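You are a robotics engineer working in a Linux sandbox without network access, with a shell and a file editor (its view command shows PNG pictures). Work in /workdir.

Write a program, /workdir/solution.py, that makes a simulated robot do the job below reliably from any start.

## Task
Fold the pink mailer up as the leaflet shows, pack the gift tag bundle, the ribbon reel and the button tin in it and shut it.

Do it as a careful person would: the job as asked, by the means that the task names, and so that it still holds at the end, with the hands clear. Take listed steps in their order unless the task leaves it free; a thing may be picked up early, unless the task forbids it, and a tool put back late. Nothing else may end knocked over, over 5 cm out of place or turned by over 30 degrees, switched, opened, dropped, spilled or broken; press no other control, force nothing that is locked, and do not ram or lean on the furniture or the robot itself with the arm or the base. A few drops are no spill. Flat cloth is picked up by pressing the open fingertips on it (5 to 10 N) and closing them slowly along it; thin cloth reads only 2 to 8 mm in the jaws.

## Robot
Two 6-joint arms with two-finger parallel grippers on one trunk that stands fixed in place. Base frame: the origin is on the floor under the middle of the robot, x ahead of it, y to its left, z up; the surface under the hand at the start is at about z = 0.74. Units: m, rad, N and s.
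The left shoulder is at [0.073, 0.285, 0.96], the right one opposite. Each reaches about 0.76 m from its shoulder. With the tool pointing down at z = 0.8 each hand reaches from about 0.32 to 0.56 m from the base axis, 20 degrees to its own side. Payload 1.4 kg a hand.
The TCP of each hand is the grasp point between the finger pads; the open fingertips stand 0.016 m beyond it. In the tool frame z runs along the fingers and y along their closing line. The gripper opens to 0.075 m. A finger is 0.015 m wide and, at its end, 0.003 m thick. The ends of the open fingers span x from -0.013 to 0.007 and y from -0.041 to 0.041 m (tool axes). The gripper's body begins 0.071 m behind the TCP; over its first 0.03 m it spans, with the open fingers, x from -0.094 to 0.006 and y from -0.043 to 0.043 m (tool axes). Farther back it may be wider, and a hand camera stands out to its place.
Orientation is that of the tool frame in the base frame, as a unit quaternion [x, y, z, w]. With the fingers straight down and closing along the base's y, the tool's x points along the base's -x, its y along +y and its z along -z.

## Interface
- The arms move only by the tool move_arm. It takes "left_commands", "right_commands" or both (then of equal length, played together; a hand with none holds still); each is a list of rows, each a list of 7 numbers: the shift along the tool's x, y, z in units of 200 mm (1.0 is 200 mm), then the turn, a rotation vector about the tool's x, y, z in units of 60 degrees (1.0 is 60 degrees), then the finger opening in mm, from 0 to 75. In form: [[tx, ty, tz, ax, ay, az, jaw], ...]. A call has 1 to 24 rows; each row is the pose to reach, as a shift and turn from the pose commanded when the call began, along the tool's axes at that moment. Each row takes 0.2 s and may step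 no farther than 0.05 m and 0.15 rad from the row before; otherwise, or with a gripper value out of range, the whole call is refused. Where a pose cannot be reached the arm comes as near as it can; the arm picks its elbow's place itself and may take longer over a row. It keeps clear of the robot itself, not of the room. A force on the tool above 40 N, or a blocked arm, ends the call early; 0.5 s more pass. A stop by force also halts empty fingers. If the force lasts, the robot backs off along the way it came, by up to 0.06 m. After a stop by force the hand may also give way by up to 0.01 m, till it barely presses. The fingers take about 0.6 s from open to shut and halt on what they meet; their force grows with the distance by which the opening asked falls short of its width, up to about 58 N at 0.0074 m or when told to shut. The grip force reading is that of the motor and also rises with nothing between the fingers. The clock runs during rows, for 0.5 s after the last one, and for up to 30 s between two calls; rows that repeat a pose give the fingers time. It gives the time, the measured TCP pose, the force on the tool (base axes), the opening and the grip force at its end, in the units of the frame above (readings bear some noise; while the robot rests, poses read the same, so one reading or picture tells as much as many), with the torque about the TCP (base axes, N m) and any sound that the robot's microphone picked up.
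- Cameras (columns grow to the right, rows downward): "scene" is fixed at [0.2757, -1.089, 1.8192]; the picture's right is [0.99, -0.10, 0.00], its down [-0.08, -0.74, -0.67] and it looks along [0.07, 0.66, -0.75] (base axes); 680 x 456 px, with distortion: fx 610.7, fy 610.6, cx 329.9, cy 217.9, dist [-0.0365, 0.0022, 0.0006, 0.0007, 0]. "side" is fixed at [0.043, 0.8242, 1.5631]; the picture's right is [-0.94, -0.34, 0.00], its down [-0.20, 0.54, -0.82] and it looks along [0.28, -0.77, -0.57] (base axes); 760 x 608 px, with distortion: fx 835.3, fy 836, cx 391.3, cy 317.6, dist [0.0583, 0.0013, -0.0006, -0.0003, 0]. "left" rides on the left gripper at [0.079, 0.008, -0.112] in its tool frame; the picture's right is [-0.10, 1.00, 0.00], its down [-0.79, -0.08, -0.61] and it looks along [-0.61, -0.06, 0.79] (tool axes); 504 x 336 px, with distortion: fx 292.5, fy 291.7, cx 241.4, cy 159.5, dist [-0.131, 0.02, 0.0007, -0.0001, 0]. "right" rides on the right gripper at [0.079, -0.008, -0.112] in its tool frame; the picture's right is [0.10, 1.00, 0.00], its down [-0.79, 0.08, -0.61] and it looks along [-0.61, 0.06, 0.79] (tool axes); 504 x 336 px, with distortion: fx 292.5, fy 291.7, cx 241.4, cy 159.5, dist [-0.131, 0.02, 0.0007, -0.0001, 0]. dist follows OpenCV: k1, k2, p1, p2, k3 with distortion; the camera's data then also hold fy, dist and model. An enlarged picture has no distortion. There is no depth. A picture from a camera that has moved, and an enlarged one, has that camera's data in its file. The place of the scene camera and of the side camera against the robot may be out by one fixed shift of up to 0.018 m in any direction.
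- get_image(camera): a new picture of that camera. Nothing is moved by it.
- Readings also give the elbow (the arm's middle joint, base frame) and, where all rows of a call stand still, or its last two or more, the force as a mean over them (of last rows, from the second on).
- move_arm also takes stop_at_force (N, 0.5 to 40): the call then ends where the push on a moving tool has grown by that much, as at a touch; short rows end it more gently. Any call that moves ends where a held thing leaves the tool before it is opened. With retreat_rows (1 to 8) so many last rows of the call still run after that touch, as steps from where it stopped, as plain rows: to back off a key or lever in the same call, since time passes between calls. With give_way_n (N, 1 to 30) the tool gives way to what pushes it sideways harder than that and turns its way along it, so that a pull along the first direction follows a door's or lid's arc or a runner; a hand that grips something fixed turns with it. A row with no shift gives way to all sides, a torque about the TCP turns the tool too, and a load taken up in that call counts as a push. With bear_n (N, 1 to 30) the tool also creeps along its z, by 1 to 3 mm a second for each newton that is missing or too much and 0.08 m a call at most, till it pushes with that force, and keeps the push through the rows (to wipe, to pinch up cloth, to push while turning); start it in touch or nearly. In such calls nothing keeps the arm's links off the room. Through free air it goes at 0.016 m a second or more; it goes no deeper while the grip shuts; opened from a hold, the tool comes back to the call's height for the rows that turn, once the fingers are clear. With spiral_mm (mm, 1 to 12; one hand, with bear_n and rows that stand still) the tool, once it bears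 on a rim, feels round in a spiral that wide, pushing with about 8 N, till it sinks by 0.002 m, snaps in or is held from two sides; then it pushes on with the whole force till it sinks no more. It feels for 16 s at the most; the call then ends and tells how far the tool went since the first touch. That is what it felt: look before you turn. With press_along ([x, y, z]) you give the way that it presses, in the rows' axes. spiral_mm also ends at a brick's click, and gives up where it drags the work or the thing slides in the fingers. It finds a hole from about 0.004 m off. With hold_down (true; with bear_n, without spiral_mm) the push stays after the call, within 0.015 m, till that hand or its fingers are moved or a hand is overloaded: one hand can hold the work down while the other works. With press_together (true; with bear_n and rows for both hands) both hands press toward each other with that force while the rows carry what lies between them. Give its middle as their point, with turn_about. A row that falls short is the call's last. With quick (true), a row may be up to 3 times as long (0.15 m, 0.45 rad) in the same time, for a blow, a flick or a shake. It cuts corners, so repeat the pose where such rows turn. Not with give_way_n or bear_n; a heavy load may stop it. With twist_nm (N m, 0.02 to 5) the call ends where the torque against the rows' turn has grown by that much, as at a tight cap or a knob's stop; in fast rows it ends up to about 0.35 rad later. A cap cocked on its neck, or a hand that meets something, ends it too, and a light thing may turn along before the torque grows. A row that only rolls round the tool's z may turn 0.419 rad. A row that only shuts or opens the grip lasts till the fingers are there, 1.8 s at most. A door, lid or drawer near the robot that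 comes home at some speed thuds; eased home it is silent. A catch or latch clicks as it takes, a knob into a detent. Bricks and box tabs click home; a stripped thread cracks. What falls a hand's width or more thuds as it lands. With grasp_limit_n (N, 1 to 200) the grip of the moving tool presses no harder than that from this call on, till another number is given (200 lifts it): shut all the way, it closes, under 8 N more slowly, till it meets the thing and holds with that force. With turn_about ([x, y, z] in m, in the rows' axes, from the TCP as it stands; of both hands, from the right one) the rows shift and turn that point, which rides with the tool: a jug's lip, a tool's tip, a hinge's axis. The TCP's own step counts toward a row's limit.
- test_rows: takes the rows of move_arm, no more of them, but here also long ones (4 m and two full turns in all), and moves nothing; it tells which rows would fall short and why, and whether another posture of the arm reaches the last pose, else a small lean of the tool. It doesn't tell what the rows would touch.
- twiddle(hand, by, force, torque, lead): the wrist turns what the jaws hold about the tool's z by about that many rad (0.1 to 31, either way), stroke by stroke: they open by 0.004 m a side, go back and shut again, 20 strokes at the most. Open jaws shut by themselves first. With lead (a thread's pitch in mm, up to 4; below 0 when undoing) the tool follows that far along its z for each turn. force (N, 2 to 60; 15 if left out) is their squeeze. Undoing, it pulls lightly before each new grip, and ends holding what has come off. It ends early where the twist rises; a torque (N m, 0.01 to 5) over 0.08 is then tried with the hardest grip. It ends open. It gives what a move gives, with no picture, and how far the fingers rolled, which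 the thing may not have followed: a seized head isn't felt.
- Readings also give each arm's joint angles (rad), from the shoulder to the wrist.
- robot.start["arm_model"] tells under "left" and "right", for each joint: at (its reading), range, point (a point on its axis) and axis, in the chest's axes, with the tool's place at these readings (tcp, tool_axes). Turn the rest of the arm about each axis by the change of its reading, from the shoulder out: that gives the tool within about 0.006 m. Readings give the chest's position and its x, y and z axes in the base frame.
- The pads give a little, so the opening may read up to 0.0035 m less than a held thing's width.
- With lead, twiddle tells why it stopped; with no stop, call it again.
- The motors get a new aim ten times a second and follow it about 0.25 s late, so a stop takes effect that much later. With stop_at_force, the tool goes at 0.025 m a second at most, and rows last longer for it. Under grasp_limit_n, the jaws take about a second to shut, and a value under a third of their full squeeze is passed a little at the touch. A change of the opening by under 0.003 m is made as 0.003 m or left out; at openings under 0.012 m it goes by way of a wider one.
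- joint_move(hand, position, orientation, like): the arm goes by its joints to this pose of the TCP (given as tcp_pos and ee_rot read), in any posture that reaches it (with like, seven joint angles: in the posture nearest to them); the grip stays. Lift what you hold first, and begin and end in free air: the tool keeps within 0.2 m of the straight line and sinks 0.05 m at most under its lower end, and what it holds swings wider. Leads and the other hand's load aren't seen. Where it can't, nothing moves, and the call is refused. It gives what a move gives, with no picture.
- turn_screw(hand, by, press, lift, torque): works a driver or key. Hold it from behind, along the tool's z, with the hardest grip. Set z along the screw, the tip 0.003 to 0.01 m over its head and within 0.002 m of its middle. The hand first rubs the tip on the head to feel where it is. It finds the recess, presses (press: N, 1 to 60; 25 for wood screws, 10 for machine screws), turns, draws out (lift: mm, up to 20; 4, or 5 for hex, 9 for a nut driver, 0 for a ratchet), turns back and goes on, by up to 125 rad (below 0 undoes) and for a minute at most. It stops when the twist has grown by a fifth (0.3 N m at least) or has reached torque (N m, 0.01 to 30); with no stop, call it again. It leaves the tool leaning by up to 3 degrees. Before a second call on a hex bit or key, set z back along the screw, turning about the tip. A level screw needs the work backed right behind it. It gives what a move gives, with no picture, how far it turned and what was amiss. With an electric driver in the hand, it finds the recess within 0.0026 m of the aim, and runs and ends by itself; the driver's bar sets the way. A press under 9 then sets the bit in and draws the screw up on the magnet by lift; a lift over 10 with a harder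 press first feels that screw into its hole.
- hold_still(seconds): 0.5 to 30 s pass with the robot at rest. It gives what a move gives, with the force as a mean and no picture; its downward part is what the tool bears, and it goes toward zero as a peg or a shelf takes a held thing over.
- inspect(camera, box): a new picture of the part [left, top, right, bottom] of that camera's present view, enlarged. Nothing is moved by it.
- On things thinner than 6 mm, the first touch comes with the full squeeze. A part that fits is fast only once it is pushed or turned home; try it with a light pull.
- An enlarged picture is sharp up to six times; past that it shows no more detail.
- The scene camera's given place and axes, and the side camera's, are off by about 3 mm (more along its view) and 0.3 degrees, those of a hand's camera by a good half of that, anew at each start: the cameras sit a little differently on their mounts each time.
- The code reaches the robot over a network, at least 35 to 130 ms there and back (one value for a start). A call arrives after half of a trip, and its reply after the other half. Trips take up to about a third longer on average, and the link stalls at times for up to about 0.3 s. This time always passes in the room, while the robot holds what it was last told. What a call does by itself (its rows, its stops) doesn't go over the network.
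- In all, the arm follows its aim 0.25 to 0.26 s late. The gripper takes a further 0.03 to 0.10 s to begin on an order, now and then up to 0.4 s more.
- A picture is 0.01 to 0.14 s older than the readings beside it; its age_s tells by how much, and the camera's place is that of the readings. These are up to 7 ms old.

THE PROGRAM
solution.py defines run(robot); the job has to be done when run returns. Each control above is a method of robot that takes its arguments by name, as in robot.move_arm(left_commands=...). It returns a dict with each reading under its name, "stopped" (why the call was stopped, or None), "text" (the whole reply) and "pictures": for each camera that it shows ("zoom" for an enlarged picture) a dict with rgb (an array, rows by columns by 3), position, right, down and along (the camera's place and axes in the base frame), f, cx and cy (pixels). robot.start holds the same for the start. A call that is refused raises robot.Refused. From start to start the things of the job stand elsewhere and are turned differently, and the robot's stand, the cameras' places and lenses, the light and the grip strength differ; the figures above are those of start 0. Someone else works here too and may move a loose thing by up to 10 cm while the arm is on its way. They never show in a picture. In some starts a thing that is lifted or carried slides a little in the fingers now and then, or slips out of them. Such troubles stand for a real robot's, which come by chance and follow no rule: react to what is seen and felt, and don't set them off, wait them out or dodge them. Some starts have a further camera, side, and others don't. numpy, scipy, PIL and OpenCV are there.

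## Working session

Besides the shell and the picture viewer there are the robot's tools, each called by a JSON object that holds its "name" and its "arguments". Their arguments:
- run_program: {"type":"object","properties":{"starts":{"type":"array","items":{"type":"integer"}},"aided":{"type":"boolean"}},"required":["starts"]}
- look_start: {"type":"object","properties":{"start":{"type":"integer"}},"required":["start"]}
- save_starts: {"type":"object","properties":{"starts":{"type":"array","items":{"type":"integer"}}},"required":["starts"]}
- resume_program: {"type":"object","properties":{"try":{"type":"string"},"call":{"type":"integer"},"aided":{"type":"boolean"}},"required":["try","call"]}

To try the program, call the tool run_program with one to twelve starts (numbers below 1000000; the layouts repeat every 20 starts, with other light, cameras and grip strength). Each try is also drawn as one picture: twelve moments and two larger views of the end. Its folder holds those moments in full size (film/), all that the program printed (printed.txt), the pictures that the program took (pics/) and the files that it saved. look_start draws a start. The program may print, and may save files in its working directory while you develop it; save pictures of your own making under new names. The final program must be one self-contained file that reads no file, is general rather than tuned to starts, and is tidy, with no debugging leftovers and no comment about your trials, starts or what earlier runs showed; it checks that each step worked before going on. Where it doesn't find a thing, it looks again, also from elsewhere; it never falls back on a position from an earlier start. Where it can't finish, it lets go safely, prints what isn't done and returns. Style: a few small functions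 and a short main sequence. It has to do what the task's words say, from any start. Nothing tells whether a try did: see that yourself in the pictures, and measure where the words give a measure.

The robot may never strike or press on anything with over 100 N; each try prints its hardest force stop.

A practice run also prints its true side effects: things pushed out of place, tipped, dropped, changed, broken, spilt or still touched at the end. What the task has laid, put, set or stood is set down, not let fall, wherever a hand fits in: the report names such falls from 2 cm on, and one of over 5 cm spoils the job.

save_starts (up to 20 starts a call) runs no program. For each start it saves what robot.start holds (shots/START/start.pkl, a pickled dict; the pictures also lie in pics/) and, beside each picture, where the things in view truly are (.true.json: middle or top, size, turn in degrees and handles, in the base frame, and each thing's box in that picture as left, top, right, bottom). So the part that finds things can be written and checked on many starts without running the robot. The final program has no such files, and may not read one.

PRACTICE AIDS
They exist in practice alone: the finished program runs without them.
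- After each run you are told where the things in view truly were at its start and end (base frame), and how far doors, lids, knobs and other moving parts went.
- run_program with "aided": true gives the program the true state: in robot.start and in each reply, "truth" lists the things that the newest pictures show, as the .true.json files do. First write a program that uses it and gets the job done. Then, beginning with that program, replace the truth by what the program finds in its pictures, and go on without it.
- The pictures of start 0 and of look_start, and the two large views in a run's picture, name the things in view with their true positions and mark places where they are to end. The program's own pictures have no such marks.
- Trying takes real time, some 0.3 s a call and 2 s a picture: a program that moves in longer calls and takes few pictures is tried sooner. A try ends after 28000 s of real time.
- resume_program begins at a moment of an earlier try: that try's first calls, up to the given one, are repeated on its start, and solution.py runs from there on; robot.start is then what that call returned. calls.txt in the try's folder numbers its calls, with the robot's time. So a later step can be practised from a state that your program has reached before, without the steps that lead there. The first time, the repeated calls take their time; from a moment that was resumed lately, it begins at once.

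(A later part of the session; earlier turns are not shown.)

```bash
cd /workdir/dev; cat job.py
```

```text
def turned(arm, yaw=0, ahead=0, inward=0):
    """Fingers down, the wide side turned by yaw from ahead to the other arm, then pointing ahead and to the other arm."""
    return rot(-Y, ahead) @ rot(X, -arm.sign * inward) @ rot(Z, -arm.sign * yaw) @ DOWN


def polar(r, deg):
    return r * np.array([np.cos(np.radians(deg)), np.sin(np.radians(deg))])


def lifted(T, z):
    return pose(z * Z) @ T


class Bench:
    """The mailer's place and folds, and the basic moves on it. Places are in mm in the mailer's frame, v toward the arm's own side."""

    def __init__(self, robot):
        self.rig = Rig(robot)
        self.eyes = Eyes(self.rig)
        self.left, self.right = self.rig.arms
        self.angles, self.seen = dict.fromkeys(PANELS, 0.0), dict.fromkeys(PANELS, 0.0)
        self.free = [name for name in PANELS if not name.startswith(('base', 'top'))]
        self.holder = None

    def at(self, arm, p, yaw=0, ahead=0, inward=0, finger=0):
        """The tool pose that has the fingertips' middle, or a point so many mm along the jaws from it, at p."""
        mirror = np.array([1, arm.sign, 1]) / 1000
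        return self.B @ pose(mirror * p, turned(arm, yaw, ahead, inward)) @ pose(-mirror * Y * finger)

    def spot(self, arm, panel, p, **angles):
        """Where a place on the flat blank comes to lie, and the way its panel faces."""
        mirror = np.array([1, arm.sign, 1]) / 1000
        T = frames({**self.angles, **angles})[panel]
        return app(T, mirror * p) / mirror, self.B[:3, :3] @ T[:3, 2]

    def grip(self, arm, panel, p, way, face, **angles):
        """The tool pose with the fingers along a panel's two faces, their tips at its flat place p and pointing this way."""
        z = np.r_[polar(1, way) * [1, arm.sign], 0]
        y = -face * arm.sign * Z
        return self.B @ frames({**self.angles, **angles})[panel] @ pose(np.array([p[0], p[1] * arm.sign, 1.5]) / 1000, np.c_[np.cross(y, z), y, z])

    def on_front(self, arm, **angles):
        return self.grip(arm, 'front', (-76, 42), -38, -1, **angles)

    def wrench(self, T, force, p):
        """The load at the fingertips of the pose T when the tool pushes with force (mailer's axes) through the point p."""
        F = self.B[:3, :3] @ force
        return np.r_[F, np.cross(app(self.B, np.divide(p, 1000)) - T[:3, 3], F)]

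    def other(self, arm):
        return self.left if arm is self.right else self.right

    def stand_by(self, *arms, off=0.205):
        """Takes free hands beside the mailer, where their cameras see it."""
        centre = np.r_[max(self.B[0, 3] - 0.02, 0.3), self.B[1:3, 3]]
        self.rig.move({a: pose(centre + [0, off * a.sign, 0.125], turned(a, 65, 5, 28)) for a in arms}, jaw={a: 60 for a in arms}, free=True)

    def look(self, **loose):
        """Measures the mailer's place and folds; loose tells by how many degrees a hinge may have moved."""
        if self.holder:
            self.follow()
        self.B, self.angles = self.eyes.measure(self.B, self.angles, self.seen, {**dict.fromkeys(self.free, 2), **loose})
        self.seen = dict(self.angles)
        if self.holder:
            self.held = inv(self.B) @ self.holder.tip()

    def back_off(self, arm):
        """Takes all load off a hand, opens it a little and lifts it."""
        self.rig.move({arm: arm.tip()})
        self.rig.move({arm: arm.goal}, jaw={arm: max(arm.width + 8, 20)}, wait=2, grasp_limit_n=200)
        self.rig.move({arm: [lifted(arm.goal, z) for z in (0.02, 0.08) if arm.goal[2, 3] + z < 0.97] or arm.goal}, step=0.02)

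    def until(self, done, act, trouble, tries=3):
        """Acts until the result is seen to be there; after a move that was cut short, the hands back off and it looks anew."""
        for _ in range(tries):
            if done():
                return
            try:
                act()
            except Halted:
                self.holder = None
                for arm in self.rig.arms:
                    self.back_off(arm)
                self.stand_by(*self.rig.arms)
                self.look(**dict.fromkeys(self.free, 12))
        if not done():
            raise Failed(trouble)

    def follow(self):
        """Notes how the mailer has moved with the hand that holds it."""
        T = self.holder.tip()
        R = rot(Z, heading(T @ inv(self.held)))
        self.B = pose(np.r_[(T[:3, 3] - R @ self.held[:3, 3])[:2], TABLE], R)

    def pinch(self, arm, grip, hinges):
        """Takes a panel by its faces. grip gives the pose that holds it, the pose to shut from, the way out and the opening."""
        for _ in range(3):
            T, around, out, width = grip()
            self.rig.move({arm: [pose(out * d) @ around for d in (0.085, 0.045)]}, jaw={arm: width}, free=True)
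            self.rig.move({arm: around}, step=0.012)
            self.rig.move({arm: T}, jaw={arm: 0}, step=0.003, wait=3, grasp_limit_n=200)
            if 1 < arm.width < 5:
                return
            self.release(arm, out)
            self.stand_by(arm)
            self.look(**hinges)
        raise Failed('the fingers do not get hold of the card')

    def release(self, arm, out):
        self.rig.move({arm: arm.goal}, jaw={arm: 22}, wait=1)
        self.rig.move({arm: [pose(out * d) @ arm.goal for d in (0.04, 0.08)]}, step=0.02)

    def slide(self, arm, B):
        """Slides the mailer over the table by a pinched wall."""
        self.rig.move({arm: [T @ inv(self.B) @ arm.goal for T in divide(self.B, [B], 0.02, 0.1)]})
        self.B = B

    def hold(self, arm, forward=0):
        """Has this hand hold the mailer by its front wall, square to the robot, and the other stand by."""
        if self.holder is not arm:
            self.let_go()
            self.look(front=8, back=8)
            self.pinch(arm, lambda: (self.on_front(arm), self.on_front(arm), Z, 26), {'front': 15})
            self.angles['front'] = 90
            self.rig.move({arm: self.on_front(arm)})
            self.slide(arm, pose([self.station + forward, 0, TABLE]))
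            self.rig.move({arm: arm.goal}, push={arm: -3 * Z})
            self.holder, self.held = arm, inv(self.B) @ arm.goal
            self.stand_by(self.other(arm))
            self.look(back=8)

    def let_go(self):
        if self.holder:
            self.follow()
            arm, self.holder = self.holder, None
            self.release(arm, unit(Z - arm.goal[:3, 2]))
            self.stand_by(arm)

    def stroke(self, arm, path, forces=None, **options):
        """Pushes along a path with these forces while the other hand bears the opposite load."""
        forces = [np.zeros(3)] * len(path) if forces is None else list(forces)
        T = self.holder.goal
        back = [np.r_[-F - 3 * Z, -np.cross(P[:3, 3] - T[:3, 3], F) * Z] for P, F in zip(path, forces)]
        self.rig.move({arm: list(path), self.holder: [T] * len(path)}, push={arm: forces, self.holder: back}, **options)


class Walls(Bench):
    """From the flat blank to upright front and back walls."""

    def drag(self, target):
        """Slides the flat blank over the table under two fingertips."""
        def spots(T, z):
            return {a: easy(a, app(T, [0.02, 0.105 * a.sign, z]), -65 * a.sign, 20) for a in rig.arms}
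        rig = self.rig
        press = {a: -4 * Z for a in rig.arms}
        rig.move(spots(self.B, 0.05), jaw={a: 0 for a in rig.arms}, free=True)
        self.look()
        rig.move(spots(self.B, 0.03))
        rig.move(spots(self.B, 0.003), step=0.01)
        rig.move(spots(self.B, 0.003), push=press)
        steps = [spots(T, 0.003) for T in divide(self.B, [target], 0.015, 0.1)]
        way = {a: unit((steps[-1][a] - a.goal)[:3, 3] + 1e-6) for a in rig.arms}
        rig.move({a: [s[a] for s in steps] for a in rig.arms}, push={a: press[a] + 1.5 * way[a] for a in rig.arms})
        p = [a.tip()[:3, 3] for a in rig.arms]
        rig.move({a: [lifted(a.tip(), z) for z in (0.005, 0.07)] for a in rig.arms}, jaw={a: 40 for a in rig.arms})
        v = unit((p[0] - p[1]) * [1, 1, 0])
        self.B = pose(np.r_[(p[0] + p[1])[:2] / 2, TABLE], np.c_[np.cross(v, Z), v, Z]) @ pose([-0.02, 0, 0])
        self.stand_by(*rig.arms)
        self.look()

    def lay(self, turn):
        """Has the flat blank lie before the robot, turned so, and short of the leaflet."""
        def placed():
            off = (self.B - target)[:2, 3]
            return abs(off[1]) < 0.025 and -slack < off[0] < 0.01 and abs(heading(self.B) - turn) < 7
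        reach = max((np.array(panel[3]) @ rot(Z, turn)[0, :2]).max() for panel in PANELS.values()) / 1000
        target = pose([min(self.foot - reach - 0.016, self.station + 0.005), 0, TABLE], rot(Z, turn))
        slack = np.interp(self.foot, (0.6, 0.66), (0.008, 0.02))
        for _ in range(3):
            if not placed():
                self.drag(target)
        if gap(self.B, target)[0] > 0.04:
            raise Failed('the blank does not slide into place')

    def flip(self, arm, panel, p, yaw, way, side, width, tilt):
        """Starts a fold on the flat blank: one fingertip presses at p, the other takes the panel's edge and swings it up."""
        def place(z, t, w):
            return self.at(arm, (*p, z), yaw, *np.multiply(way, t), finger=side * w / 2)

        def press(T):
            return self.wrench(T, -17 * Z, (p[0], p[1] * arm.sign, 0))
        rig, wide = self.rig, width + 6
        if p[1] < 0:
            self.stand_by(self.other(arm), off=0.33)
        rig.move({arm: [place(80, -4, wide), place(30, -4, wide)]}, jaw={arm: wide}, free=True)
        self.look()
        rig.move({arm: [place(30, -4, wide), place(16, -4, wide)]})
        rig.settle([arm])
        rig.move({arm: place(2, -4, wide)}, step=0.006)
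        rig.move({arm: arm.goal}, push={arm: press(arm.goal)})
        rig.jaws(arm, 0, grasp_limit_n=9)
        path = [place(2, t, width - 4) for t in (-2, *range(0, tilt, 3), tilt)]
        rig.move({arm: path}, push={arm: [press(T) for T in path]}, wait=2, grasp_limit_n=13)
        rig.jaws(arm, arm.width + 8, 1)
        rig.move({arm: [arm.goal, arm.goal @ pose([0, 0, -0.03]), place(80, tilt / 2, width)]}, step=0.02, grasp_limit_n=200)
        self.stand_by(arm)
        self.angles[panel] = max(self.angles[panel], 10)
        self.look(**{panel: 10})

    def start_fold(self, arm, panel, turn, *how):
        def flip():
            self.lay(turn)
            self.flip(arm, panel, *how)
        self.until(lambda: self.angles[panel] > 9, flip, 'a wall does not come off the table', 6)

    def start_folds(self):
        u = np.interp(self.B[0, 3], (0.29, 0.37), (26, -15))
        for arm in self.rig.arms:
            self.start_fold(arm, 'inner' + arm.tag, -3, (u, 140), 0, (0, -1), -1, 65, 36)
        self.start_fold(self.right, 'front', np.interp(self.foot, (0.56, 0.6), (-28, -4)), (-39, -55 if self.foot < 0.63 else 45), 90, (-1, 0), 1, 66, 30)

    def raise_base(self, top=75):
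        """Starts the back crease: with the back wall pinned, the base is swung up by the front wall's raised edge."""
        def place(u, z):
            return self.at(arm, (u, 25, z), 90, np.interp(self.B[0, 3] + u / 1000, (0.165, 0.21, 0.27), (-17, -8, 10)), 30)

        def pin(z):
            return self.at(other, (90, 40, z), 90, np.interp(self.B[0, 3] + z / 2000, (0.42, 0.52), (0, 20)), 30)

        def behind(back, front=27):
            edge = np.array([51.3, 1.5]) + polar(102.6, 180 - back) + polar(53.4, 180 - back - front) + polar(4.5, 270 - back - front)
            return place(*(edge - polar(12, 180 - max(back + front, 73))))
        rig, (other, arm) = self.rig, self.rig.arms
        self.lay(np.interp(self.foot, (0.56, 0.6), (15, -2)))
        rig.move({other: [pin(100), pin(35)]}, jaw={other: 0}, free=True)
        rig.move({other: pin(5)}, step=0.006)
        rig.move({other: pin(5)}, push={other: -15 * Z})
        rig.move({arm: [place(-120, 80), place(-116, 25)]}, jaw={arm: 0}, free=True)
        rig.move({arm: place(-113, 5)}, step=0.008)
        angles = np.linspace(0, top, 11)
        arc = [behind(a) for a in angles]
        rig.move({arm: arc}, push={arm: [self.B[:3, 0] * f for f in np.interp(angles, (0, 15, 75), (1, 2, 3))]}, step=0.01, wait=8)
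        rig.move({arm: [pose(self.B[:3, 0] * -0.012) @ T for T in arc[:3:-1]] + [self.at(arm, (-75, 70, 150), 90, 5, 35)]}, step=0.02)
        rig.move({other: [pin(z) for z in (5, 20, 120)]}, step=0.02)
        self.angles.update(back=38, base=38)
        self.stand_by(other, arm)
        self.look(base=20, back=20, front=8)

    def bend(self, arm, pose_at, start, top, brace):
        """Turns a pinched wall from start to top and back to its new rest; the base bears on the table at brace."""
        def load(a, rest):
            moment = 0.0075 * max(0, min(a - rest, 0.32 * a + 10))
            return self.wrench(pose_at(a), -moment / 0.103 * Z, brace) + self.wrench(pose_at(a), -1.5 * Z, np.multiply(brace, [-1, 1, 1]))
        up, down = np.linspace(start, top, 12)[1:], np.linspace(top, 90, 6)[1:]
        self.rig.move({arm: [pose_at(a) for a in up]}, push={arm: [load(a, 20) for a in up]}, wait=10)
        self.rig.move({arm: arm.goal}, push={arm: arm.load - np.r_[3 * Z, 0, 0, 0]})
        self.rig.robot.hold_still(seconds=15)
        self.rig.move({arm: [pose_at(a) for a in down]}, push={arm: [load(a, 90) for a in down]})

    def fold_front(self):
        """Takes the front wall while the base stands up, lays the base down and folds the wall well past upright."""
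        def grip():
            rest = self.angles['front']
            front = max(rest, 78 - self.angles['base'])
            T, mid = self.on_front(arm, front=front), self.on_front(arm, front=(front + 3 * rest) / 4)
            return T, pose(mid[:3, 3], T[:3, :3]), unit(Z - 0.45 * self.B[:3, 0]), 26 + (front - rest) / 2
        arm = self.right
        self.pinch(arm, grip, {'base': 15, 'back': 15, 'front': 15})
        base, start = self.angles['base'], self.B
        front, path = max(self.angles['front'], 78 - base), []
        for s in np.linspace(0, 1, 8)[1:]:
            self.B = blend(start, pose([min(self.station - 0.03, self.foot - 0.195), 0.01, TABLE], rot(Z, -22)), s ** 2)
            path.append(self.on_front(arm, front=front + s * (90 - front), base=(1 - s) * base))
        self.rig.move({arm: path}, step=0.02)
        self.angles.update({'base': 0, 'front': 90, 'back': 32, 'front earL': -26, 'front earR': -26})
        self.bend(arm, lambda a: self.on_front(arm, front=a), 90, 156, (51, -40, 0))
        self.slide(arm, pose([min(self.station - 0.015, self.foot - 0.18), -0.02, TABLE], rot(Z, 17)))
        self.holder, self.held = arm, inv(self.B) @ arm.goal
        self.stand_by(self.left)
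        self.look(back=10, front=4, **{'front earL': 5, 'front earR': 5})

    def fold_back(self):
        """Folds the back wall well past upright by its left ear."""
        def pose_at(back, ear=None):
            ear = np.interp(back, (35, 90, 130, 158), (22, 3, -12, -36)) if ear is None else ear
            return self.grip(arm, 'back earL', (80, 112), -126, 1, **{'back': back, 'back earL': ear})

        def grip():
            T, mid = pose_at(self.angles['back']), pose_at(self.angles['back'], 5)
            return T, pose(mid[:3, 3], T[:3, :3]), unit(-mid[:3, 2] + 0.15 * Z), 28
        arm = self.left
        self.pinch(arm, grip, {'back': 15, 'back earL': 15})
        self.let_go()
        self.bend(arm, pose_at, self.angles['back'], 158, (-51, 90, 0))
        self.release(arm, -arm.goal[:3, 2])
        self.angles.update({'front': 90, 'back': 87, 'back earL': -10, 'back earR': -20})
        self.stand_by(arm)
        self.look(back=10, front=8, **{'back earL': 10, 'back earR': 10})

    def fold_walls(self):
        if self.angles['front'] < 65:
            self.until(lambda: self.angles['base'] > 22, self.raise_base, 'the back crease does not give')
            self.fold_front()
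        self.until(lambda: self.angles['back'] > 65, self.fold_back, 'the back wall does not stay up', 2)


class Tray(Walls):
    """The ears and the double side walls."""

    # The inner fingertip's v and z, the tool's lean inward and ahead, the opening, and the push inward and down.
    LIFT = np.array([(197, 5, 45, 12, 0, 0.5, 0), (186, 12, 45, 12, 0, 0.5, -0.5), (182, 31, 45, 14, 0, 0.5, -0.5), (171, 50, 43, 16, 10, 0.7, -0.5)])
    TUCK = np.array([(55, 30, 12, 30, 46, 0, 2.5), (55, 13, -3, 30, 41, 0, 2), (64, 10, -3, 30, 32, 0, 0), (75, 10, 1, 30, 20, 0, -0.5), (84.7, 11, 4, 30, 10, 0, -0.5)])
    # The same, but for the tip: the outer wall's and the top's angles, how far the inner wall gives, and the place on it (mm from the top).
    OVER = np.array([(36, 0, 12, 32, 40, 18, 30, 1, -0.3), (52, 0, 12, 19, 38, 20, 40, 1, 0), (70, 0, 12, 15, 36, 24, 50, 1.3, 0.3),
                     (90, 10, 15, 14, 35, 28, 55, 2, 1.2), (90, 55, 20, 14, 33, 30, 55, 1.5, 3), (90, 92, 20, 17, 28, 30, 50, 0, 3)])

    def fold_ear(self, arm, wall, top=162):
        def behind(angle, out=0, up=0):
            p, way = self.spot(arm, ear, (62 if wall == 'back' else -62, 123 + out, -4), **{ear: angle})
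            return self.at(arm, p + up * Z, -62, np.interp(angle, (0, 90, 155), (np.interp(self.foot, (0.56, 0.62), (-2, -14)), 18, 35) if wall == 'back' else (30, 12, -10)), 31), way
        rig, ear = self.rig, wall + ' ear' + arm.tag
        rest = self.angles[ear]
        self.follow()
        rig.move({arm: self.at(arm, (-25, 190, 95), -62, 12, 31)}, jaw={arm: 0}, free=True)
        rig.move({arm: [behind(rest - 18, *more)[0] for more in ((45, 45), (20, 15), (0, 0))]}, step=0.02)
        angles = (*np.arange(rest, top, 9), top)
        path, ways = zip(*[behind(a) for a in angles])
        self.stroke(arm, path, [w * np.interp(a - rest, (0, 20, 150), (0, 0.3, 0.7)) for a, w in zip(angles, ways)], step=0.006)
        self.follow()
        arm.goal = behind(top)[0]
        rig.settle([arm], 0.002)
        rig.robot.hold_still(seconds=3)
        self.stroke(arm, [behind(a)[0] for a in (135, 115, 95, 78)] + [behind(60, 25, 25)[0]], step=0.012)
        self.angles[ear] = 88

    def fold_ears(self):
        def fold():
            self.hold(other)
            for wall in ('front', 'back'):
                if self.angles[wall + ' ear' + arm.tag] < 65:
                    self.fold_ear(arm, wall)
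            self.rig.move({arm: self.at(arm, (-20, 195, 110), -40, 10, 31)}, free=True)
            self.stand_by(arm)
            self.look(back=12, **dict.fromkeys(ears, 25))
        for arm, other in (self.rig.arms, self.rig.arms[::-1]):
            ears = ['front ear' + arm.tag, 'back ear' + arm.tag]
            self.until(lambda: min(self.angles[e] for e in ears) >= 65, fold, 'an ear does not stay in')

    def right_back(self, arm):
        """Pushes the back wall upright by the lid's wing."""
        def behind(back, out=0):
            return self.at(arm, self.spot(arm, 'lid', (135, 100 + out, -5), back=back)[0], 0, np.interp(back, (50, 100), (0, 8)), 58)
        rest = self.angles['back']
        self.rig.move({arm: [behind(95, 85), behind(rest - 10, 55), behind(rest - 10)]}, jaw={arm: 0}, step=0.02)
        self.rig.move({arm: [behind(a) for a in np.linspace(rest, 97, 4)]}, step=0.01, wait=5)
        self.rig.move({arm: [behind(72), behind(72, 60), behind(100, 85)]}, step=0.02)
        self.angles['back'] = 86
        self.stand_by(arm)
        self.look(back=10)

    def roll(self, arm, keys):
        path = [self.at(arm, (-6, v, z), 0, ahead, inward, -width / 2) for v, z, inward, ahead, width, _, _ in keys]
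        self.stroke(arm, path, [self.B[:3, :3] @ [0, -arm.sign * k[5], -k[6]] for k in keys], step=0.007, jaw={arm: [k[4] for k in keys]})

    def lock_tab(self, arm):
        """Squeezes a rolled wall's two halves together and rubs the inner one down into its slot."""
        rig = self.rig
        self.roll(arm, self.TUCK[1:])
        rig.move({arm: arm.goal}, jaw={arm: 0}, wait=2)
        if arm.width < 12:
            rig.move({arm: self.at(arm, (-6, 89.7, 9), 0, 30)}, wait=4, grasp_limit_n=6)
            rig.move({arm: arm.goal}, push={arm: -11 * Z}, wait=5)
            rig.move({arm: arm.goal})
        rig.move({arm: arm.goal}, jaw={arm: 24}, wait=1, grasp_limit_n=200)

    def fold_side(self, arm):
        """Rolls a side wall up and over the ears and presses its tab home. It pushes close to the narrow top, or that would not crease."""
        def key(o, t, more, d, *rest, off=0):
            angles = dict(zip(hinges, (o, max(t, top + 3), inner + more)))
            return (*self.spot(arm, hinges[2], (0, 153.3 + d, -off), **angles)[0][1:], *rest)
        rig, clicks, hinges = self.rig, self.rig.clicks, [name + arm.tag for name in ('outer', 'top', 'inner')]
        if self.angles['back'] < 83:
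            self.right_back(arm)
        outer, top, inner = (self.angles[h] for h in hinges)
        keys = [key(*k) for k in self.OVER if k[0] > min(outer, 85)]
        if outer < 25:
            rig.move({arm: [self.at(arm, (-6, v, z), 0, 12, 45) for v, z in ((232, 70), (224, 22))]}, jaw={arm: 0}, step=0.025)
            rig.move({arm: self.at(arm, (-6, 219, 4), 0, 12, 45)}, step=0.006)
            self.roll(arm, [*self.LIFT, *keys, self.TUCK[0]])
        else:
            rig.move({arm: self.at(arm, (-6, 160, 105), 0, 20, 38)}, jaw={arm: 45}, free=True)
            self.roll(arm, [key(outer, 0, 0, 15, 38, 22, 45, 0, 0, off=off) for off in (22, 0)] + keys + [self.TUCK[0]])
        for _ in range(3):
            if rig.clicks == clicks:
                self.lock_tab(arm)
        rig.move({arm: [lifted(arm.goal, z) for z in (0.05, 0.085)]}, step=0.02)
        self.angles.update({name + arm.tag: 90 for name in ('outer', 'top', 'inner', 'front ear', 'back ear')}, back=90)
        self.seat_tab(arm)

    def seat_tab(self, arm):
        def over(z):
            return self.at(arm, (0, 85.5, z), 80, 14, 22)
        rig = self.rig
        self.follow()
        rig.move({arm: [over(95), over(72)]}, jaw={arm: 0}, free=True)
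        rig.settle([arm])
        rig.move({arm: over(59)}, step=0.005)
        rig.move({arm: over(57)}, push={arm: -12 * Z}, wait=3)
        rig.move({arm: [over(z) for z in (57, 70, 110)]}, step=0.02)
        self.stand_by(arm)
        self.look(**{'outer' + arm.tag: 15, 'top' + arm.tag: 6, 'inner' + arm.tag: 10, 'back': 4})

    def fold_sides(self):
        def fold():
            self.hold(other)
            self.fold_side(arm)
        for arm, other in (self.rig.arms[::-1], self.rig.arms):
            self.until(lambda: self.angles['outer' + arm.tag] > 78, fold, 'the %s side wall does not lock' % arm.side)
            locked = [name + arm.tag for name in ('outer', 'top', 'inner', 'front ear', 'back ear')]
            self.angles.update(dict.fromkeys(locked, 90))
            self.free = [name for name in self.free if name not in locked]


class Lid(Tray):
    """The wings, the tuck flap and the lid."""

    def start_wing(self, arm, top=104):
        def pose_at(angle):
            return self.grip(arm, wing, (160, 106), -130, 1, **{wing: angle})

        def grip():
            T = pose_at(self.angles[wing])
            return T, T, -T[:3, 2], 26
        wing = 'wing' + arm.tag
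        self.pinch(arm, grip, {wing: 20, 'lid': 6})
        self.rig.move({arm: [pose_at(a) for a in np.linspace(self.angles[wing], top, 9)[1:]]}, wait=4)
        self.rig.move({arm: [pose_at(a) for a in (80, 0.55 * top)]})
        self.release(arm, -arm.goal[:3, 2])
        self.angles[wing] = 0.55 * top

    def fold_wing(self, arm, top=162):
        def behind(angle, out=0):
            p, way = self.spot(arm, wing, (153, 114 + out, -3.5), **{wing: angle, 'lid': self.angles['lid'] + np.interp(angle, (100, 150), (0, -5))})
            return self.at(arm, p, 70, np.interp(angle, (0, 90, 160), (-6, 20, 35)), 50), way
        rig, wing = self.rig, 'wing' + arm.tag
        if self.angles[wing] < 40:
            self.start_wing(arm)
        rest = self.angles[wing]
        self.follow()
        rig.move({arm: [behind(a, out)[0] for a, out in ((rest - 15, 55), (rest - 25, 25), (rest - 22, 0))]}, jaw={arm: 0}, step=0.02)
        angles = (*np.arange(rest, top, 9), top)
        path, ways = zip(*[behind(a) for a in angles])
        self.stroke(arm, path, [w * np.interp(a, (rest, 100), (0.5, 3)) for a, w in zip(angles, ways)], step=0.006)
        rig.robot.hold_still(seconds=2)
        self.stroke(arm, [behind(a)[0] for a in (135, 115, 95, 78)] + [behind(50, 35)[0]], step=0.012)
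        self.angles[wing] = 90
        self.stand_by(arm)
        self.look(lid=4, **{wing: 15})

    def fold_wings(self):
        def fold():
            self.hold(other, 0.02)
            self.fold_wing(arm)
        for arm, other in (self.rig.arms, self.rig.arms[::-1]):
            self.until(lambda: self.angles['wing' + arm.tag] > 83, fold, 'a wing does not stay in')

    def start_flap(self, arm):
        def pose_at(lid, flap):
            return self.grip(arm, 'flap', (226, 40), -142, 1, lid=lid, flap=flap)

        def grip():
            T = pose_at(self.angles['lid'], self.angles['flap'])
            return T, T, unit(Z - T[:3, 2]), 26
        self.rig.move({arm: self.at(arm, (10, 160, 200), 70, 10, 45)}, free=True)
        self.pinch(arm, grip, {'lid': 8, 'flap': 20})
        self.stroke(arm, [pose_at(-18 * s, 96 * s) for s in np.linspace(0, 1, 9)[1:]], [self.B[:3, 0] * f for f in np.linspace(1, 3, 8)], wait=10)
        self.stroke(arm, [pose_at(-9, 75), pose_at(0, 55)])
        self.release(arm, -arm.goal[:3, 2])
        self.angles.update(lid=0, flap=50)

    def astride(self, arm, lid, flap, lean=0, r=36, lift=1, behind=0):
        """The pose and opening with one finger behind the lid and the other's tip on the flap's outside."""
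        F = frames({**self.angles, 'lid': lid, 'flap': flap})
        R = F['lid'][:3, :3] @ rot(Y, lean)
        tip = app(F['flap'], np.array([204 + r, 25 * arm.sign, -lift]) / 1000)
        width = (app(inv(F['lid']), tip)[2] + behind / 1000) / R[:, 2].dot(F['lid'][:3, 2])
        return self.B @ pose(tip - R[:, 2] * width / 2, R @ rot(Y, 90) @ turned(arm, 90, 0, 30)), 1000 * width

    def fold_flap(self, arm):
        """Rolls the tuck flap in and keeps it so between the fingers."""
        self.start_flap(arm)
        self.follow()
        rest, lid = self.angles['flap'] + 4, self.angles['lid'] - 2
        T, width = self.astride(arm, lid, rest, 0, 39, 12, 6)
        self.rig.move({arm: [lifted(T, 0.04), T]}, jaw={arm: width + 4}, step=0.02)
        angles = np.linspace(rest, 132, 9)
        path, widths = zip(*[self.astride(arm, lid + np.interp(a, (rest, rest + 10, 90), (0, 5, 6)), a, 0, np.interp(a, (90, 120), (39, 36)),
                                          np.interp(a, (60, 110), (4, 1)), np.interp(a, (90, 120), (6, 1))) for a in angles])
        self.stroke(arm, path, [-Z * np.interp(a, (rest, 95, 132), (1, 4, 3)) for a in angles], step=0.006, jaw={arm: widths})
        self.angles.update(lid=6, flap=134)

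    def on_lid(self, arm, lid, ahead, width):
        """The pose with one fingertip on the lid and the other finger in front."""
        tip = self.spot(arm, 'lid', (170, 25, -1), lid=lid)[0]
        return self.at(arm, tip - rot(-Y, ahead) @ X * width / 2, 90, ahead, 30)

    def lower_lid(self, arm):
        """Swings the lid down between the fingers, lets the flap in behind the front wall and presses it home."""
        rig = self.rig
        path, widths = zip(*[self.astride(arm, a, 130, max(0, a - 40)) for a in (12, 18, 26, 34, 42, 50)])
        rig.move({arm: list(path)}, jaw={arm: widths}, push={arm: [self.wrench(T, -2.5 * Z, (-51, 25 * arm.sign, 0)) for T in path]}, step=0.01)
        self.B = self.B @ pose([-0.012, 0, 0])
        self.angles.update(lid=45, flap=140)
        self.look(lid=10, flap=10)
        keys = np.array([(60, 38, 31), (72, 28, 33), (75, 14, 46), (83, 10, 58), (92, 10, 58)])
        rig.move({arm: [self.on_lid(arm, *k) for k in keys]}, jaw={arm: keys[:, 2]}, push={arm: -4.5 * Z}, step=0.005)
        rig.move({arm: arm.goal}, push={arm: -12 * Z}, wait=4)
        rig.move({arm: [lifted(arm.goal, z) for z in (0, 0.015, 0.09)]}, step=0.015)
        self.angles.update(lid=90, flap=90, wingL=90, wingR=90)

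    def shut(self):
        self.fold_flap(self.right)
        self.let_go()
        self.lower_lid(self.right)
        self.stand_by(self.right)
        self.look(lid=25)
        if self.angles['lid'] < 84:
            raise Failed('the lid does not stay shut')
```

```bash
cd /workdir/dev; cat main.py cal.py items.py
```

```text
class Job(Lid):
    """Making room, packing, and the order of the steps."""

    def step_aside(self):
        self.rig.move({a: pose([0.29, 0.3 * a.sign, 0.95], DOWN) for a in self.rig.arms}, jaw={a: 70 for a in self.rig.arms}, free=True)

    def find(self):
        """Finds the things that are still to be packed; they are looked for from several places."""
        self.step_aside()
        missing = list(self.loose)
        for y in (0.45, 0.18, 0.3, 0.55, 0.3):
            cams = self.eyes.around()
            self.loose.update({name: find_thing(cams, name, (self.foot / 2 + 0.08, 0, TABLE), (self.foot / 2 - 0.08, 0.7), 0.69) for name in missing})
            missing = [name for name in missing if self.loose[name] is None]
            if not missing:
                return
            self.rig.move({a: easy(a, np.array([0.33, y * a.sign, 0.97])) for a in self.rig.arms}, free=True)
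        raise Failed('the %s is not in sight' % missing[0])

    def sight(self, arm, name, T, G, jaw):
        """Brings the hand to short of the pose G; gives the place of the thing at T as that hand sees it, or None if it has gone."""
        short = G @ pose([0, 0, -0.055])
        self.rig.move({arm: [lifted(short, 0.07), short]}, jaw={arm: jaw}, free=True)
        seen = find_thing([self.eyes.hand(arm)], name, T[:3, 3], (0.03, 0.03))
        return seen if seen is not None and gap(seen, T)[0] < 0.03 else None

    def shove(self, arm, name, T, target):
        """Slides a thing over the table under the shut fingertips."""
        def over(p, z):
            return easy(arm, np.r_[p[:2], TABLE + TALL + z], 0, 10)
        rig = self.rig
        T = self.sight(arm, name, T, over(T[:3, 3], 0), 70)
        if T is not None:
            p = T[:3, 3]
            rig.move({arm: over(p, 0.02)}, jaw={arm: 0}, wait=2)
            rig.settle([arm], 0.003, 2)
            rig.move({arm: over(p, 0)}, step=0.008)
            rig.move({arm: over(p, 0)}, push={arm: -3 * Z})
            rig.move({arm: [over(s, 0) for s in np.linspace(p[:2], target, 6)[1:]]}, push={arm: -3 * Z}, step=0.02)
            rig.move({arm: [over(target, z) for z in (0, 0.015, 0.1)]}, step=0.02)

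    def put_aside(self, name, y=0.33):
        """Slides a thing to a free spot within easy reach, so far to its own side."""
        T = self.loose[name]
        arm = self.left if T[1, 3] > 0 else self.right
        others = [P[:2, 3] for n, P in self.loose.items() if n != name]

        def room(spot):
            way = np.linspace(T[:2, 3], spot, 8)[2:]
            return min([0.085] + [np.linalg.norm(way - p, axis=1).min() for p in others]) - 0.05 * np.linalg.norm(spot - T[:2, 3])
        self.shove(arm, name, T, max((np.array([x, y * arm.sign]) for x in np.linspace(max(self.foot - 0.355, 0.3), 0.52, 9)), key=room))

    def make_room(self):
        """Slides the things that lie where the folding goes on to the sides."""
        for _ in range(7):
            self.find()
            inside = [name for name, T in self.loose.items()
                      if abs(T[1, 3]) < np.interp(T[0, 3] - self.station, (-0.16, -0.12, 0.16, 0.2), (0.26, 0.3, 0.3, 0.25))]
            if not inside:
                return
            self.put_aside(max(inside, key=lambda name: abs(self.loose[name][1, 3])))
        raise Failed('there is no room to fold')

    def lay_out(self):
        """Finds the blank, learns how arms and cameras truly stand, and lays the blank before the robot."""
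        self.step_aside()
        self.B = self.eyes.survey(find_mailer(self.eyes.around(), {}), [((-40, 110, 130), -20, 10, 0), ((0, 110, 80), -70, 20, 0), ((-30, 110, 90), 0, 0, 40)])
        self.step_aside()
        self.eyes.align(self.B)
        self.foot = find_leaflet(self.eyes.around())
        self.station = np.interp(self.foot, (0.55, 0.62, 0.72, 0.8), (0.4, 0.42, 0.42, 0.46))
        self.loose = dict.fromkeys(THINGS)
        self.make_room()
        self.lay(-3)
        self.B = self.eyes.survey(self.B, [((-30, 110, 80), 0, 0, 40), ((-40, 120, 70), 35, 0, 0), ((40, 110, 50), 0, 35, 0),
                                           ((-60, 100, 70), -90, 5, 15), ((-20, 150, 100), 0, 10, 0), ((0, 100, 40), -40, 40, 0)])
        self.stand_by(*self.rig.arms)
        self.eyes.align(self.B)

    def grasp(self, arm, name, T, lean):
        """The best tool pose to take a thing by, or None if there is none."""
        options = []
        for yaw in np.array([0, 180]) + heading(T) if name == 'gift tag bundle' else np.arange(-45, 136, 15) * -arm.sign:
            G = pose(T[:3, 3], rot(Z, yaw)) @ pose([0, 0, 0.004], rot(-Y, lean) @ DOWN)
            q, (off, askew) = arm.solve(lifted(G, 0.05), arm.rest)
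            fingers = app(G, [[0, y, 0] for y in (-0.04, 0.04)])
            room = min([np.linalg.norm(fingers - P[:3, 3], axis=1).min() for n, P in self.loose.items() if n != name] + [0.05])
            body = app(G, [[0.09, 0, -0.14], [-0.098, 0, -0.073], [-0.044, 0, -0.19], [0, 0.05, -0.03], [0, -0.05, -0.03]])
            clear = (np.abs(app(inv(self.B), body)[:, :2]) > [0.09, 0.15]).any(1).all() and body[:, 0].min() > 0.19
            if off < 0.001 and askew < 0.03 and room > 0.036 and clear:
                options.append((min(np.r_[q - arm.range[:, 0], arm.range[:, 1] - q].min(), 0.5) + 20 * room - 0.001 * abs(heading(G @ pose(R=DOWN))), G))
        return max(options, key=lambda o: o[0])[1] if options else None

    def stow(self, name, v):
        """Takes a thing from the table and sets it down in the tray, v mm to the left of its middle."""
        rig, width = self.rig, THINGS[name][0]
        yaw, ahead, inward = (0, 33, 0) if name == 'gift tag bundle' else (90, 0, 20)
        self.find()
        T = self.loose[name]
        if (np.abs(app(inv(self.B), T[:3, 3])[:2]) < [0.05, 0.085]).all():
            return self.loose.pop(name)
        arm = self.left if T[1, 3] > 0 else self.right
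        G = self.grasp(arm, name, T, ahead + inward)
        if G is None:
            return self.put_aside(name, 0.25 if abs(T[1, 3]) > 0.29 else 0.33)
        T = self.sight(arm, name, T, G, min(width + 24, 72))
        G = None if T is None else self.grasp(arm, name, T, ahead + inward)
        if G is None:
            return rig.move({arm: lifted(arm.goal, 0.08)})
        rig.move({arm: lifted(G, 0.03)})
        rig.settle([arm], 0.002, 2)
        rig.move({arm: G}, step=0.008)
        rig.jaws(arm, width + 8)
        rig.jaws(arm, 0, 4, grasp_limit_n=18)
        goal, home = (self.at(arm, (2, s * v * arm.sign, 6.5), yaw, ahead, inward) for s in (1.15, 1))
        carried = abs(arm.width - width + 1.5) < 4 and rig.move({arm: [lifted(G, 0.02), lifted(G, 0.085), lifted(goal, 0.08)]}, step=0.025, carry=True)
        if carried:
            rig.settle([arm], 0.0015, 2)
            carried = arm.width > width - 8 and rig.move({arm: [goal, home]}, step=0.006, carry=True)
        rig.jaws(arm, width + 9, grasp_limit_n=200)
        rig.move({arm: [lifted(arm.goal, 0.03), lifted(arm.goal, 0.075), pose([-0.04, 0, 0.095]) @ arm.goal]}, step=0.02)
        rig.move({arm: self.at(arm, (-36, v * arm.sign + 10, 120), 90, 0, 10)}, free=True)
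        if find_thing([self.eyes.hand(arm)], name, self.B[:3, 3] + CARD * Z, (0.03, 0.07), ground=PINK) is not None:
            del self.loose[name]
        self.stand_by(*rig.arms)
        self.look()

    def pack(self):
        self.let_go()
        self.look()
        for name, v in zip(THINGS, (0, 46, -45)):
            self.until(lambda: name not in self.loose, lambda: self.stow(name, v), 'the %s does not get into the mailer' % name, 6)

    def steps(self):
        return [('lay the blank out', self.lay_out), ('start the folds', self.start_folds), ('fold the front and back walls', self.fold_walls),
                ('fold the ears', self.fold_ears), ('fold the side walls', self.fold_sides), ('pack the things', self.pack),
                ('fold the wings', self.fold_wings), ('shut the lid', self.shut)]

    def withdraw(self):
        """Opens both hands and lifts them clear."""
        for arm in self.rig.arms:
            try:
                self.back_off(arm)
            except (Failed, self.rig.robot.Refused):
                pass


def run(robot):
    job = Job(robot)
    steps = job.steps()
    try:
        while steps:
            steps[0][1]()
            del steps[0]
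    except (Failed, robot.Refused) as trouble:
        job.withdraw()
        print('Stopped: %s. Not done: %s.' % (trouble, ', '.join(name for name, _ in steps)))


def easy(arm, p, yaw=0, lean=0):
    """The fingertip at p, leaning away from the shoulder by lean degrees, or more where the reach asks for it."""
    out = np.r_[(p - arm.points[0])[:2], 0]
    lean = np.clip((np.linalg.norm(out) + 0.5 * (p[2] - TABLE) - 0.44) / 0.0042, lean, 55)
    return pose(p, rot(np.cross(out, Z), lean) @ rot(Z, yaw) @ DOWN)


class Eyes:
    """The cameras, and what their pictures of the flat blank tell about the arms' true joint angles."""

    FAR = (0.025, 0.016, 0.01, 0.006, 0.004, 0.002, 0.002)

    def __init__(self, rig):
        self.rig = rig
        self.fixed = {k: prepared(c, np.eye(4), None) for k, c in rig.robot.start['pictures'].items() if k not in SIDES}
        self.shift = {k: np.eye(4) for k in self.fixed}
        self.doubt = (0.012, 0.006)
        self.views, self.places = [], []

    def hand(self, arm, doubt=(0.002, 0.008)):
        cam = self.rig.robot.get_image(camera=arm.side)['pictures'][arm.side]
        return prepared(cam, arm.true(arm.q) @ arm.mount @ inv(arm.read), doubt)

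    def zooms(self, B, angles):
        """Enlarged pictures of the mailer from the fixed cameras."""
        P = np.concatenate([app(B @ T, RIMS[name][0]) for name, T in frames(angles).items()])
        cams = {}
        for name, cam in self.fixed.items():
            u = project(carried(cam, self.shift[name]), P)
            box = np.array([u.min(0) - 20, u.max(0) + 20]).clip(0, cam['red'].shape[::-1])
            if np.ptp(box, axis=0).min() > 50:
                cam = self.rig.robot.inspect(camera=name, box=[int(x) for x in box.ravel()])['pictures']['zoom']
                cams[name] = prepared(cam, self.shift[name], self.doubt)
        return cams

    def around(self):
        whole = [prepared(self.rig.robot.get_image(camera=k)['pictures'][k], T, self.doubt) for k, T in self.shift.items()]
        return whole + [self.hand(a) for a in self.rig.arms]

    def close(self, B, angles):
        return [*self.zooms(B, angles).values()] + [self.hand(a) for a in self.rig.arms]

    def measure(self, B, angles, before, loose):
        """The mailer's place and folds. The search starts from what is expected, then from folds partway
        back to those before, then from wherever the mailer has got to."""
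        def attempt(B, s):
            guess = {h: a + s * (before[h] - a) * (loose.get(h, 0) > 5) for h, a in angles.items()}
            if all(gap(B, P)[0] > 0.003 or max(abs(guess[h] - g[h]) for h in g) > 5 for P, g in tried):
                tried.append((B, guess))
                place, now, _, _, share = fit_mailer(cams, B, guess, loose, reaches=self.FAR[1:])
                counts = np.array([tally(share, h) for h in ('base', *loose) if loose.get(h, 9) > 5])
                fits.append((np.dot(counts[0], [1.4, -0.4]), min((counts[:, 0] + 5) / (counts[:, 1] + 5)), place, now))
        cams, tried, fits = self.close(B, angles), [], []
        for moved in (False, True):
            for s in (0, 0.25, 0.5, 0.75, 1, -0.25):
                attempt(B, s)
                _, share, place, now = max(fits, key=lambda f: f[0])
                if share > 0.7:
                    break
            if share > 0.45 or moved:
                return place, now
            B = find_mailer(self.around(), now, B)
            cams, tried, fits = self.close(B, now), [], []
            attempt(place, 0)

    def against_blank(self, cam, B, keep_turn=False):
        """The correction of a camera that makes its picture show the flat blank at B, and how sure it is; or None."""
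        found = find_mailer([cam], {}, B)
        for guess in (B, pose(found[:3, 3], B[:3, :3]) if keep_turn else found):
            _, _, (shift,), info, share = fit_mailer([cam], guess, {}, {}, (1e-6, 1e-6), self.FAR)
            good, every = tally(share)
            if good > 50 and good > 0.55 * every:
                turn = np.kron(np.eye(2), guess[:3, :3])
                return B @ inv(guess) @ shift, turn.T @ np.linalg.inv(info)[3:, 3:] @ turn
        return None

    def sight(self, arm):
        """Notes where the hand's camera truly is against the flat blank."""
        cam, B = self.hand(arm, (0.015, 0.06)), self.places[-1]
        seen = self.against_blank(cam, B)
        if seen:
            shift, doubt = inv(B) @ seen[0], seen[1] + np.diag(np.repeat([0.0007, 0.003], 3) ** 2)
            self.views.append((arm, arm.q, len(self.places) - 1, shift @ arm.true(arm.q) @ arm.mount,
                               app(shift, cam['position']), np.linalg.inv(np.linalg.cholesky(doubt))))

    def calibrate(self):
        """Finds the joints' offsets, the cameras' seats and the blank's places that best explain all sights; gives each sight's misfit."""
        arms, start = self.rig.arms, list(self.places)
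        sigma = np.r_[np.tile(np.r_[0.01, 0.012, 0.012, 0.05, 0.04, 0.03, 0.012, 0.012, 0.008, [0.0016] * 3, [0.003] * 3], 2),
                      np.tile([0.03, 0.03, 0.1], len(start))]

        def misfit(x):
            x = x * sigma
            for arm, part in zip(arms, x[:30].reshape(2, 15)):
                arm.offset, arm.seat, arm.mount = part[:6], part[6:9], nudge(part[9:], np.array([0.079, 0, -0.112]))
            self.places = [nudge(np.r_[d[:2], 0, 0, 0, d[2]], B[:3, 3]) @ B for d, B in zip(x[30:].reshape(-1, 3), start)]
            out = [x / sigma]
            for arm, q, k, T, pivot, weight in self.views:
                D = inv(self.places[k]) @ arm.true(q) @ arm.mount @ inv(T)
                out.append(weight @ np.r_[app(D, pivot) - pivot, logm(D)])
            return np.concatenate(out)
        rest = misfit(least_squares(misfit, np.zeros(len(sigma)), loss='soft_l1', f_scale=2).x)
        for arm in arms:
            arm.goal = arm.tip()
        return np.sqrt((rest[len(sigma):].reshape(-1, 6) ** 2).mean(1))

    def survey(self, B, views):
        """Looks at the flat blank from several sides with both hands, sets all cameras right by it and gives its place."""
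        self.places.append(B)
        for p, yaw, lean, inward in views:
            centre = np.r_[max(B[0, 3], 0.36), B[1:3, 3]]
            poses = {a: easy(a, centre + np.multiply(p, [1, a.sign, 1]) / 1000, yaw * a.sign, lean) for a in self.rig.arms}
            self.rig.move({a: about(T[:3, 3], rot(X, -inward * a.sign)) @ T for a, T in poses.items()}, free=True)
            old = len(self.views)
            for a in self.rig.arms:
                self.sight(a)
            if self.calibrate()[old:].max(initial=0) > 5:
                self.places.append(self.places[-1])
                self.views[old:] = [(*v[:2], len(self.places) - 1, *v[3:]) for v in self.views[old:]]
                if self.calibrate()[old:].max() > 5:
                    del self.views[old:], self.places[-1]
                    self.calibrate()
            B = self.places[-1]
        return B

    def align(self, B):
        """Sets the fixed cameras right by the flat blank at B."""
        self.doubt = (0.012, 0.006)
        for name, cam in self.zooms(B, {}).items():
            seen = self.against_blank(cam, B, keep_turn=True)
            if seen:
                self.shift[name] = seen[0] @ self.shift[name]
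        self.doubt = (0.001, 0.001)


def disc(r):
    return [r * np.array([np.cos(a), np.sin(a)]) for a in np.arange(32) * np.pi / 16]


# Per thing: its width in the jaws, the colour of its sides, and the shapes (mm) and colours on its top.
TALL = 0.016
GREY, PINK = (140, 142, 145), (200, 140, 152)
THINGS = {
    'gift tag bundle': (37, (60, 75, 55), [(mirrored([(-33, 11), (-24, 18.5), (33, 18.5)]), (135, 172, 135)),
                                           (mirrored([(-8, 18.5), (21, 18.5)]), (205, 168, 115))]),
    'ribbon reel': (50, (85, 45, 50), [(disc(25), (228, 222, 210)), (disc(21), (228, 207, 207))]),
    'button tin': (48, (40, 70, 110), [(disc(24), (75, 118, 175)), (disc(17), (205, 200, 185))])}


def contrasts(rgb):
    r, g, b = np.moveaxis(np.log(rgb.astype(np.float32) + 25), -1, 0)
    return np.dstack([(r + g + b) / 3, 2 * (r - g), r + g - 2 * b])


def likeness(name, turn, slant, cell, ground):
    """How a thing looks, laid out on the plane of its top, from a camera that sees its foot shifted by slant; and where to compare."""
    _, side, shapes = THINGS[name]
    n = int(0.045 / cell)
    image, mask = np.full((6 * n + 3, 6 * n + 3, 3), ground, np.uint8), np.zeros((6 * n + 3, 6 * n + 3), np.float32)
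    for outline, colour, shift in [(shapes[0][0], side, s * slant) for s in np.linspace(0, 1, 6)] + [(*s, 0) for s in shapes]:
        p = np.int32(((np.array(outline) / 1000 @ rot(Z, turn)[:2, :2].T + shift) * 3 / cell + 3 * n + 1)[:, ::-1] * 16)
        cv2.fillPoly(image, [p], colour, shift=4)
        cv2.fillPoly(mask, [p], 1, shift=4)
        cv2.polylines(mask, [p], True, 1, int(0.05 / cell), shift=4)
    image, mask = (cv2.resize(i, None, fx=1 / 3, fy=1 / 3, interpolation=cv2.INTER_AREA) for i in (image, mask))
    return contrasts(cv2.GaussianBlur(image, (0, 0), 0.6)), mask / mask.sum()


def agreement(view, look, weight):
    """The weighted correlation of a look with each part of a view."""
    def sums(image, kernel):
        return cv2.matchTemplate(np.ascontiguousarray(image), kernel, cv2.TM_CCORR)
    look = look - np.tensordot(weight, look, 2)
    spread = sums((view ** 2).sum(2), weight) - sum(sums(view[..., k], weight) ** 2 for k in range(3))
    return sums(view, look * weight[..., None]) / np.sqrt((spread + 0.002) * ((look ** 2).sum(2) * weight).sum())


def match_thing(cam, name, centre, span, cell, turns, ground):
    xs, ys = (c + np.arange(-s - 0.045, s + 0.045, cell) for c, s in zip(centre, span))
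    view = table_map(cam, cam['rgb'], xs, ys, centre[2] + TALL)
    view = np.where(np.isnan(view[..., :1]), np.array(ground) * 0.7, view)
    view = contrasts(cv2.morphologyEx(view, cv2.MORPH_CLOSE, np.ones((3, 3))) if cell < 0.002 else view)
    ray = centre - cam['position']
    best = (-1,)
    for turn in turns if name == 'gift tag bundle' else [0]:
        look, weight = likeness(name, turn, TALL * ray[:2] / ray[2], cell, ground)
        _, value, _, (j, i) = cv2.minMaxLoc(agreement(view, look, weight))
        best = max(best, (value, xs[i + len(look) // 2], ys[j + len(look) // 2], turn))
    return best


def find_thing(cams, name, centre, span, least=0.56, ground=GREY):
    """A thing's place as the best of the pictures shows it, or None."""
    found = []
    for cam in cams:
        _, x, y, turn = match_thing(cam, name, np.array(centre), span, 0.003, range(0, 360, 15), ground)
        found.append(match_thing(cam, name, np.array([x, y, centre[2]]), (0.008, 0.008), 0.001, range(turn - 12, turn + 13, 3), ground))
    value, x, y, turn = max(found)
    return pose([x, y, centre[2]], rot(Z, turn)) if value > least else None


def find_leaflet(cams):
    """The x of the leaflet's foot: the nearest long, straight rise from the table's grey to white."""
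    xs, ys = np.arange(0.45, 0.95, 0.002), np.arange(-0.45, 0.35, 0.005)
    found = []
    for cam in cams:
        white = table_map(cam, cam['rgb'].min(2), xs, ys, TABLE)
        rise = white[8:] / (white[:-8] + 1)
        long = np.flatnonzero(((rise > 1.15) & (white[:-8] > 70)).mean(1) > 0.25)
        found += [xs[long[0] + 7]] if len(long) else []
    if not found:
        raise Failed('the leaflet is not in sight')
    return min(found)
```

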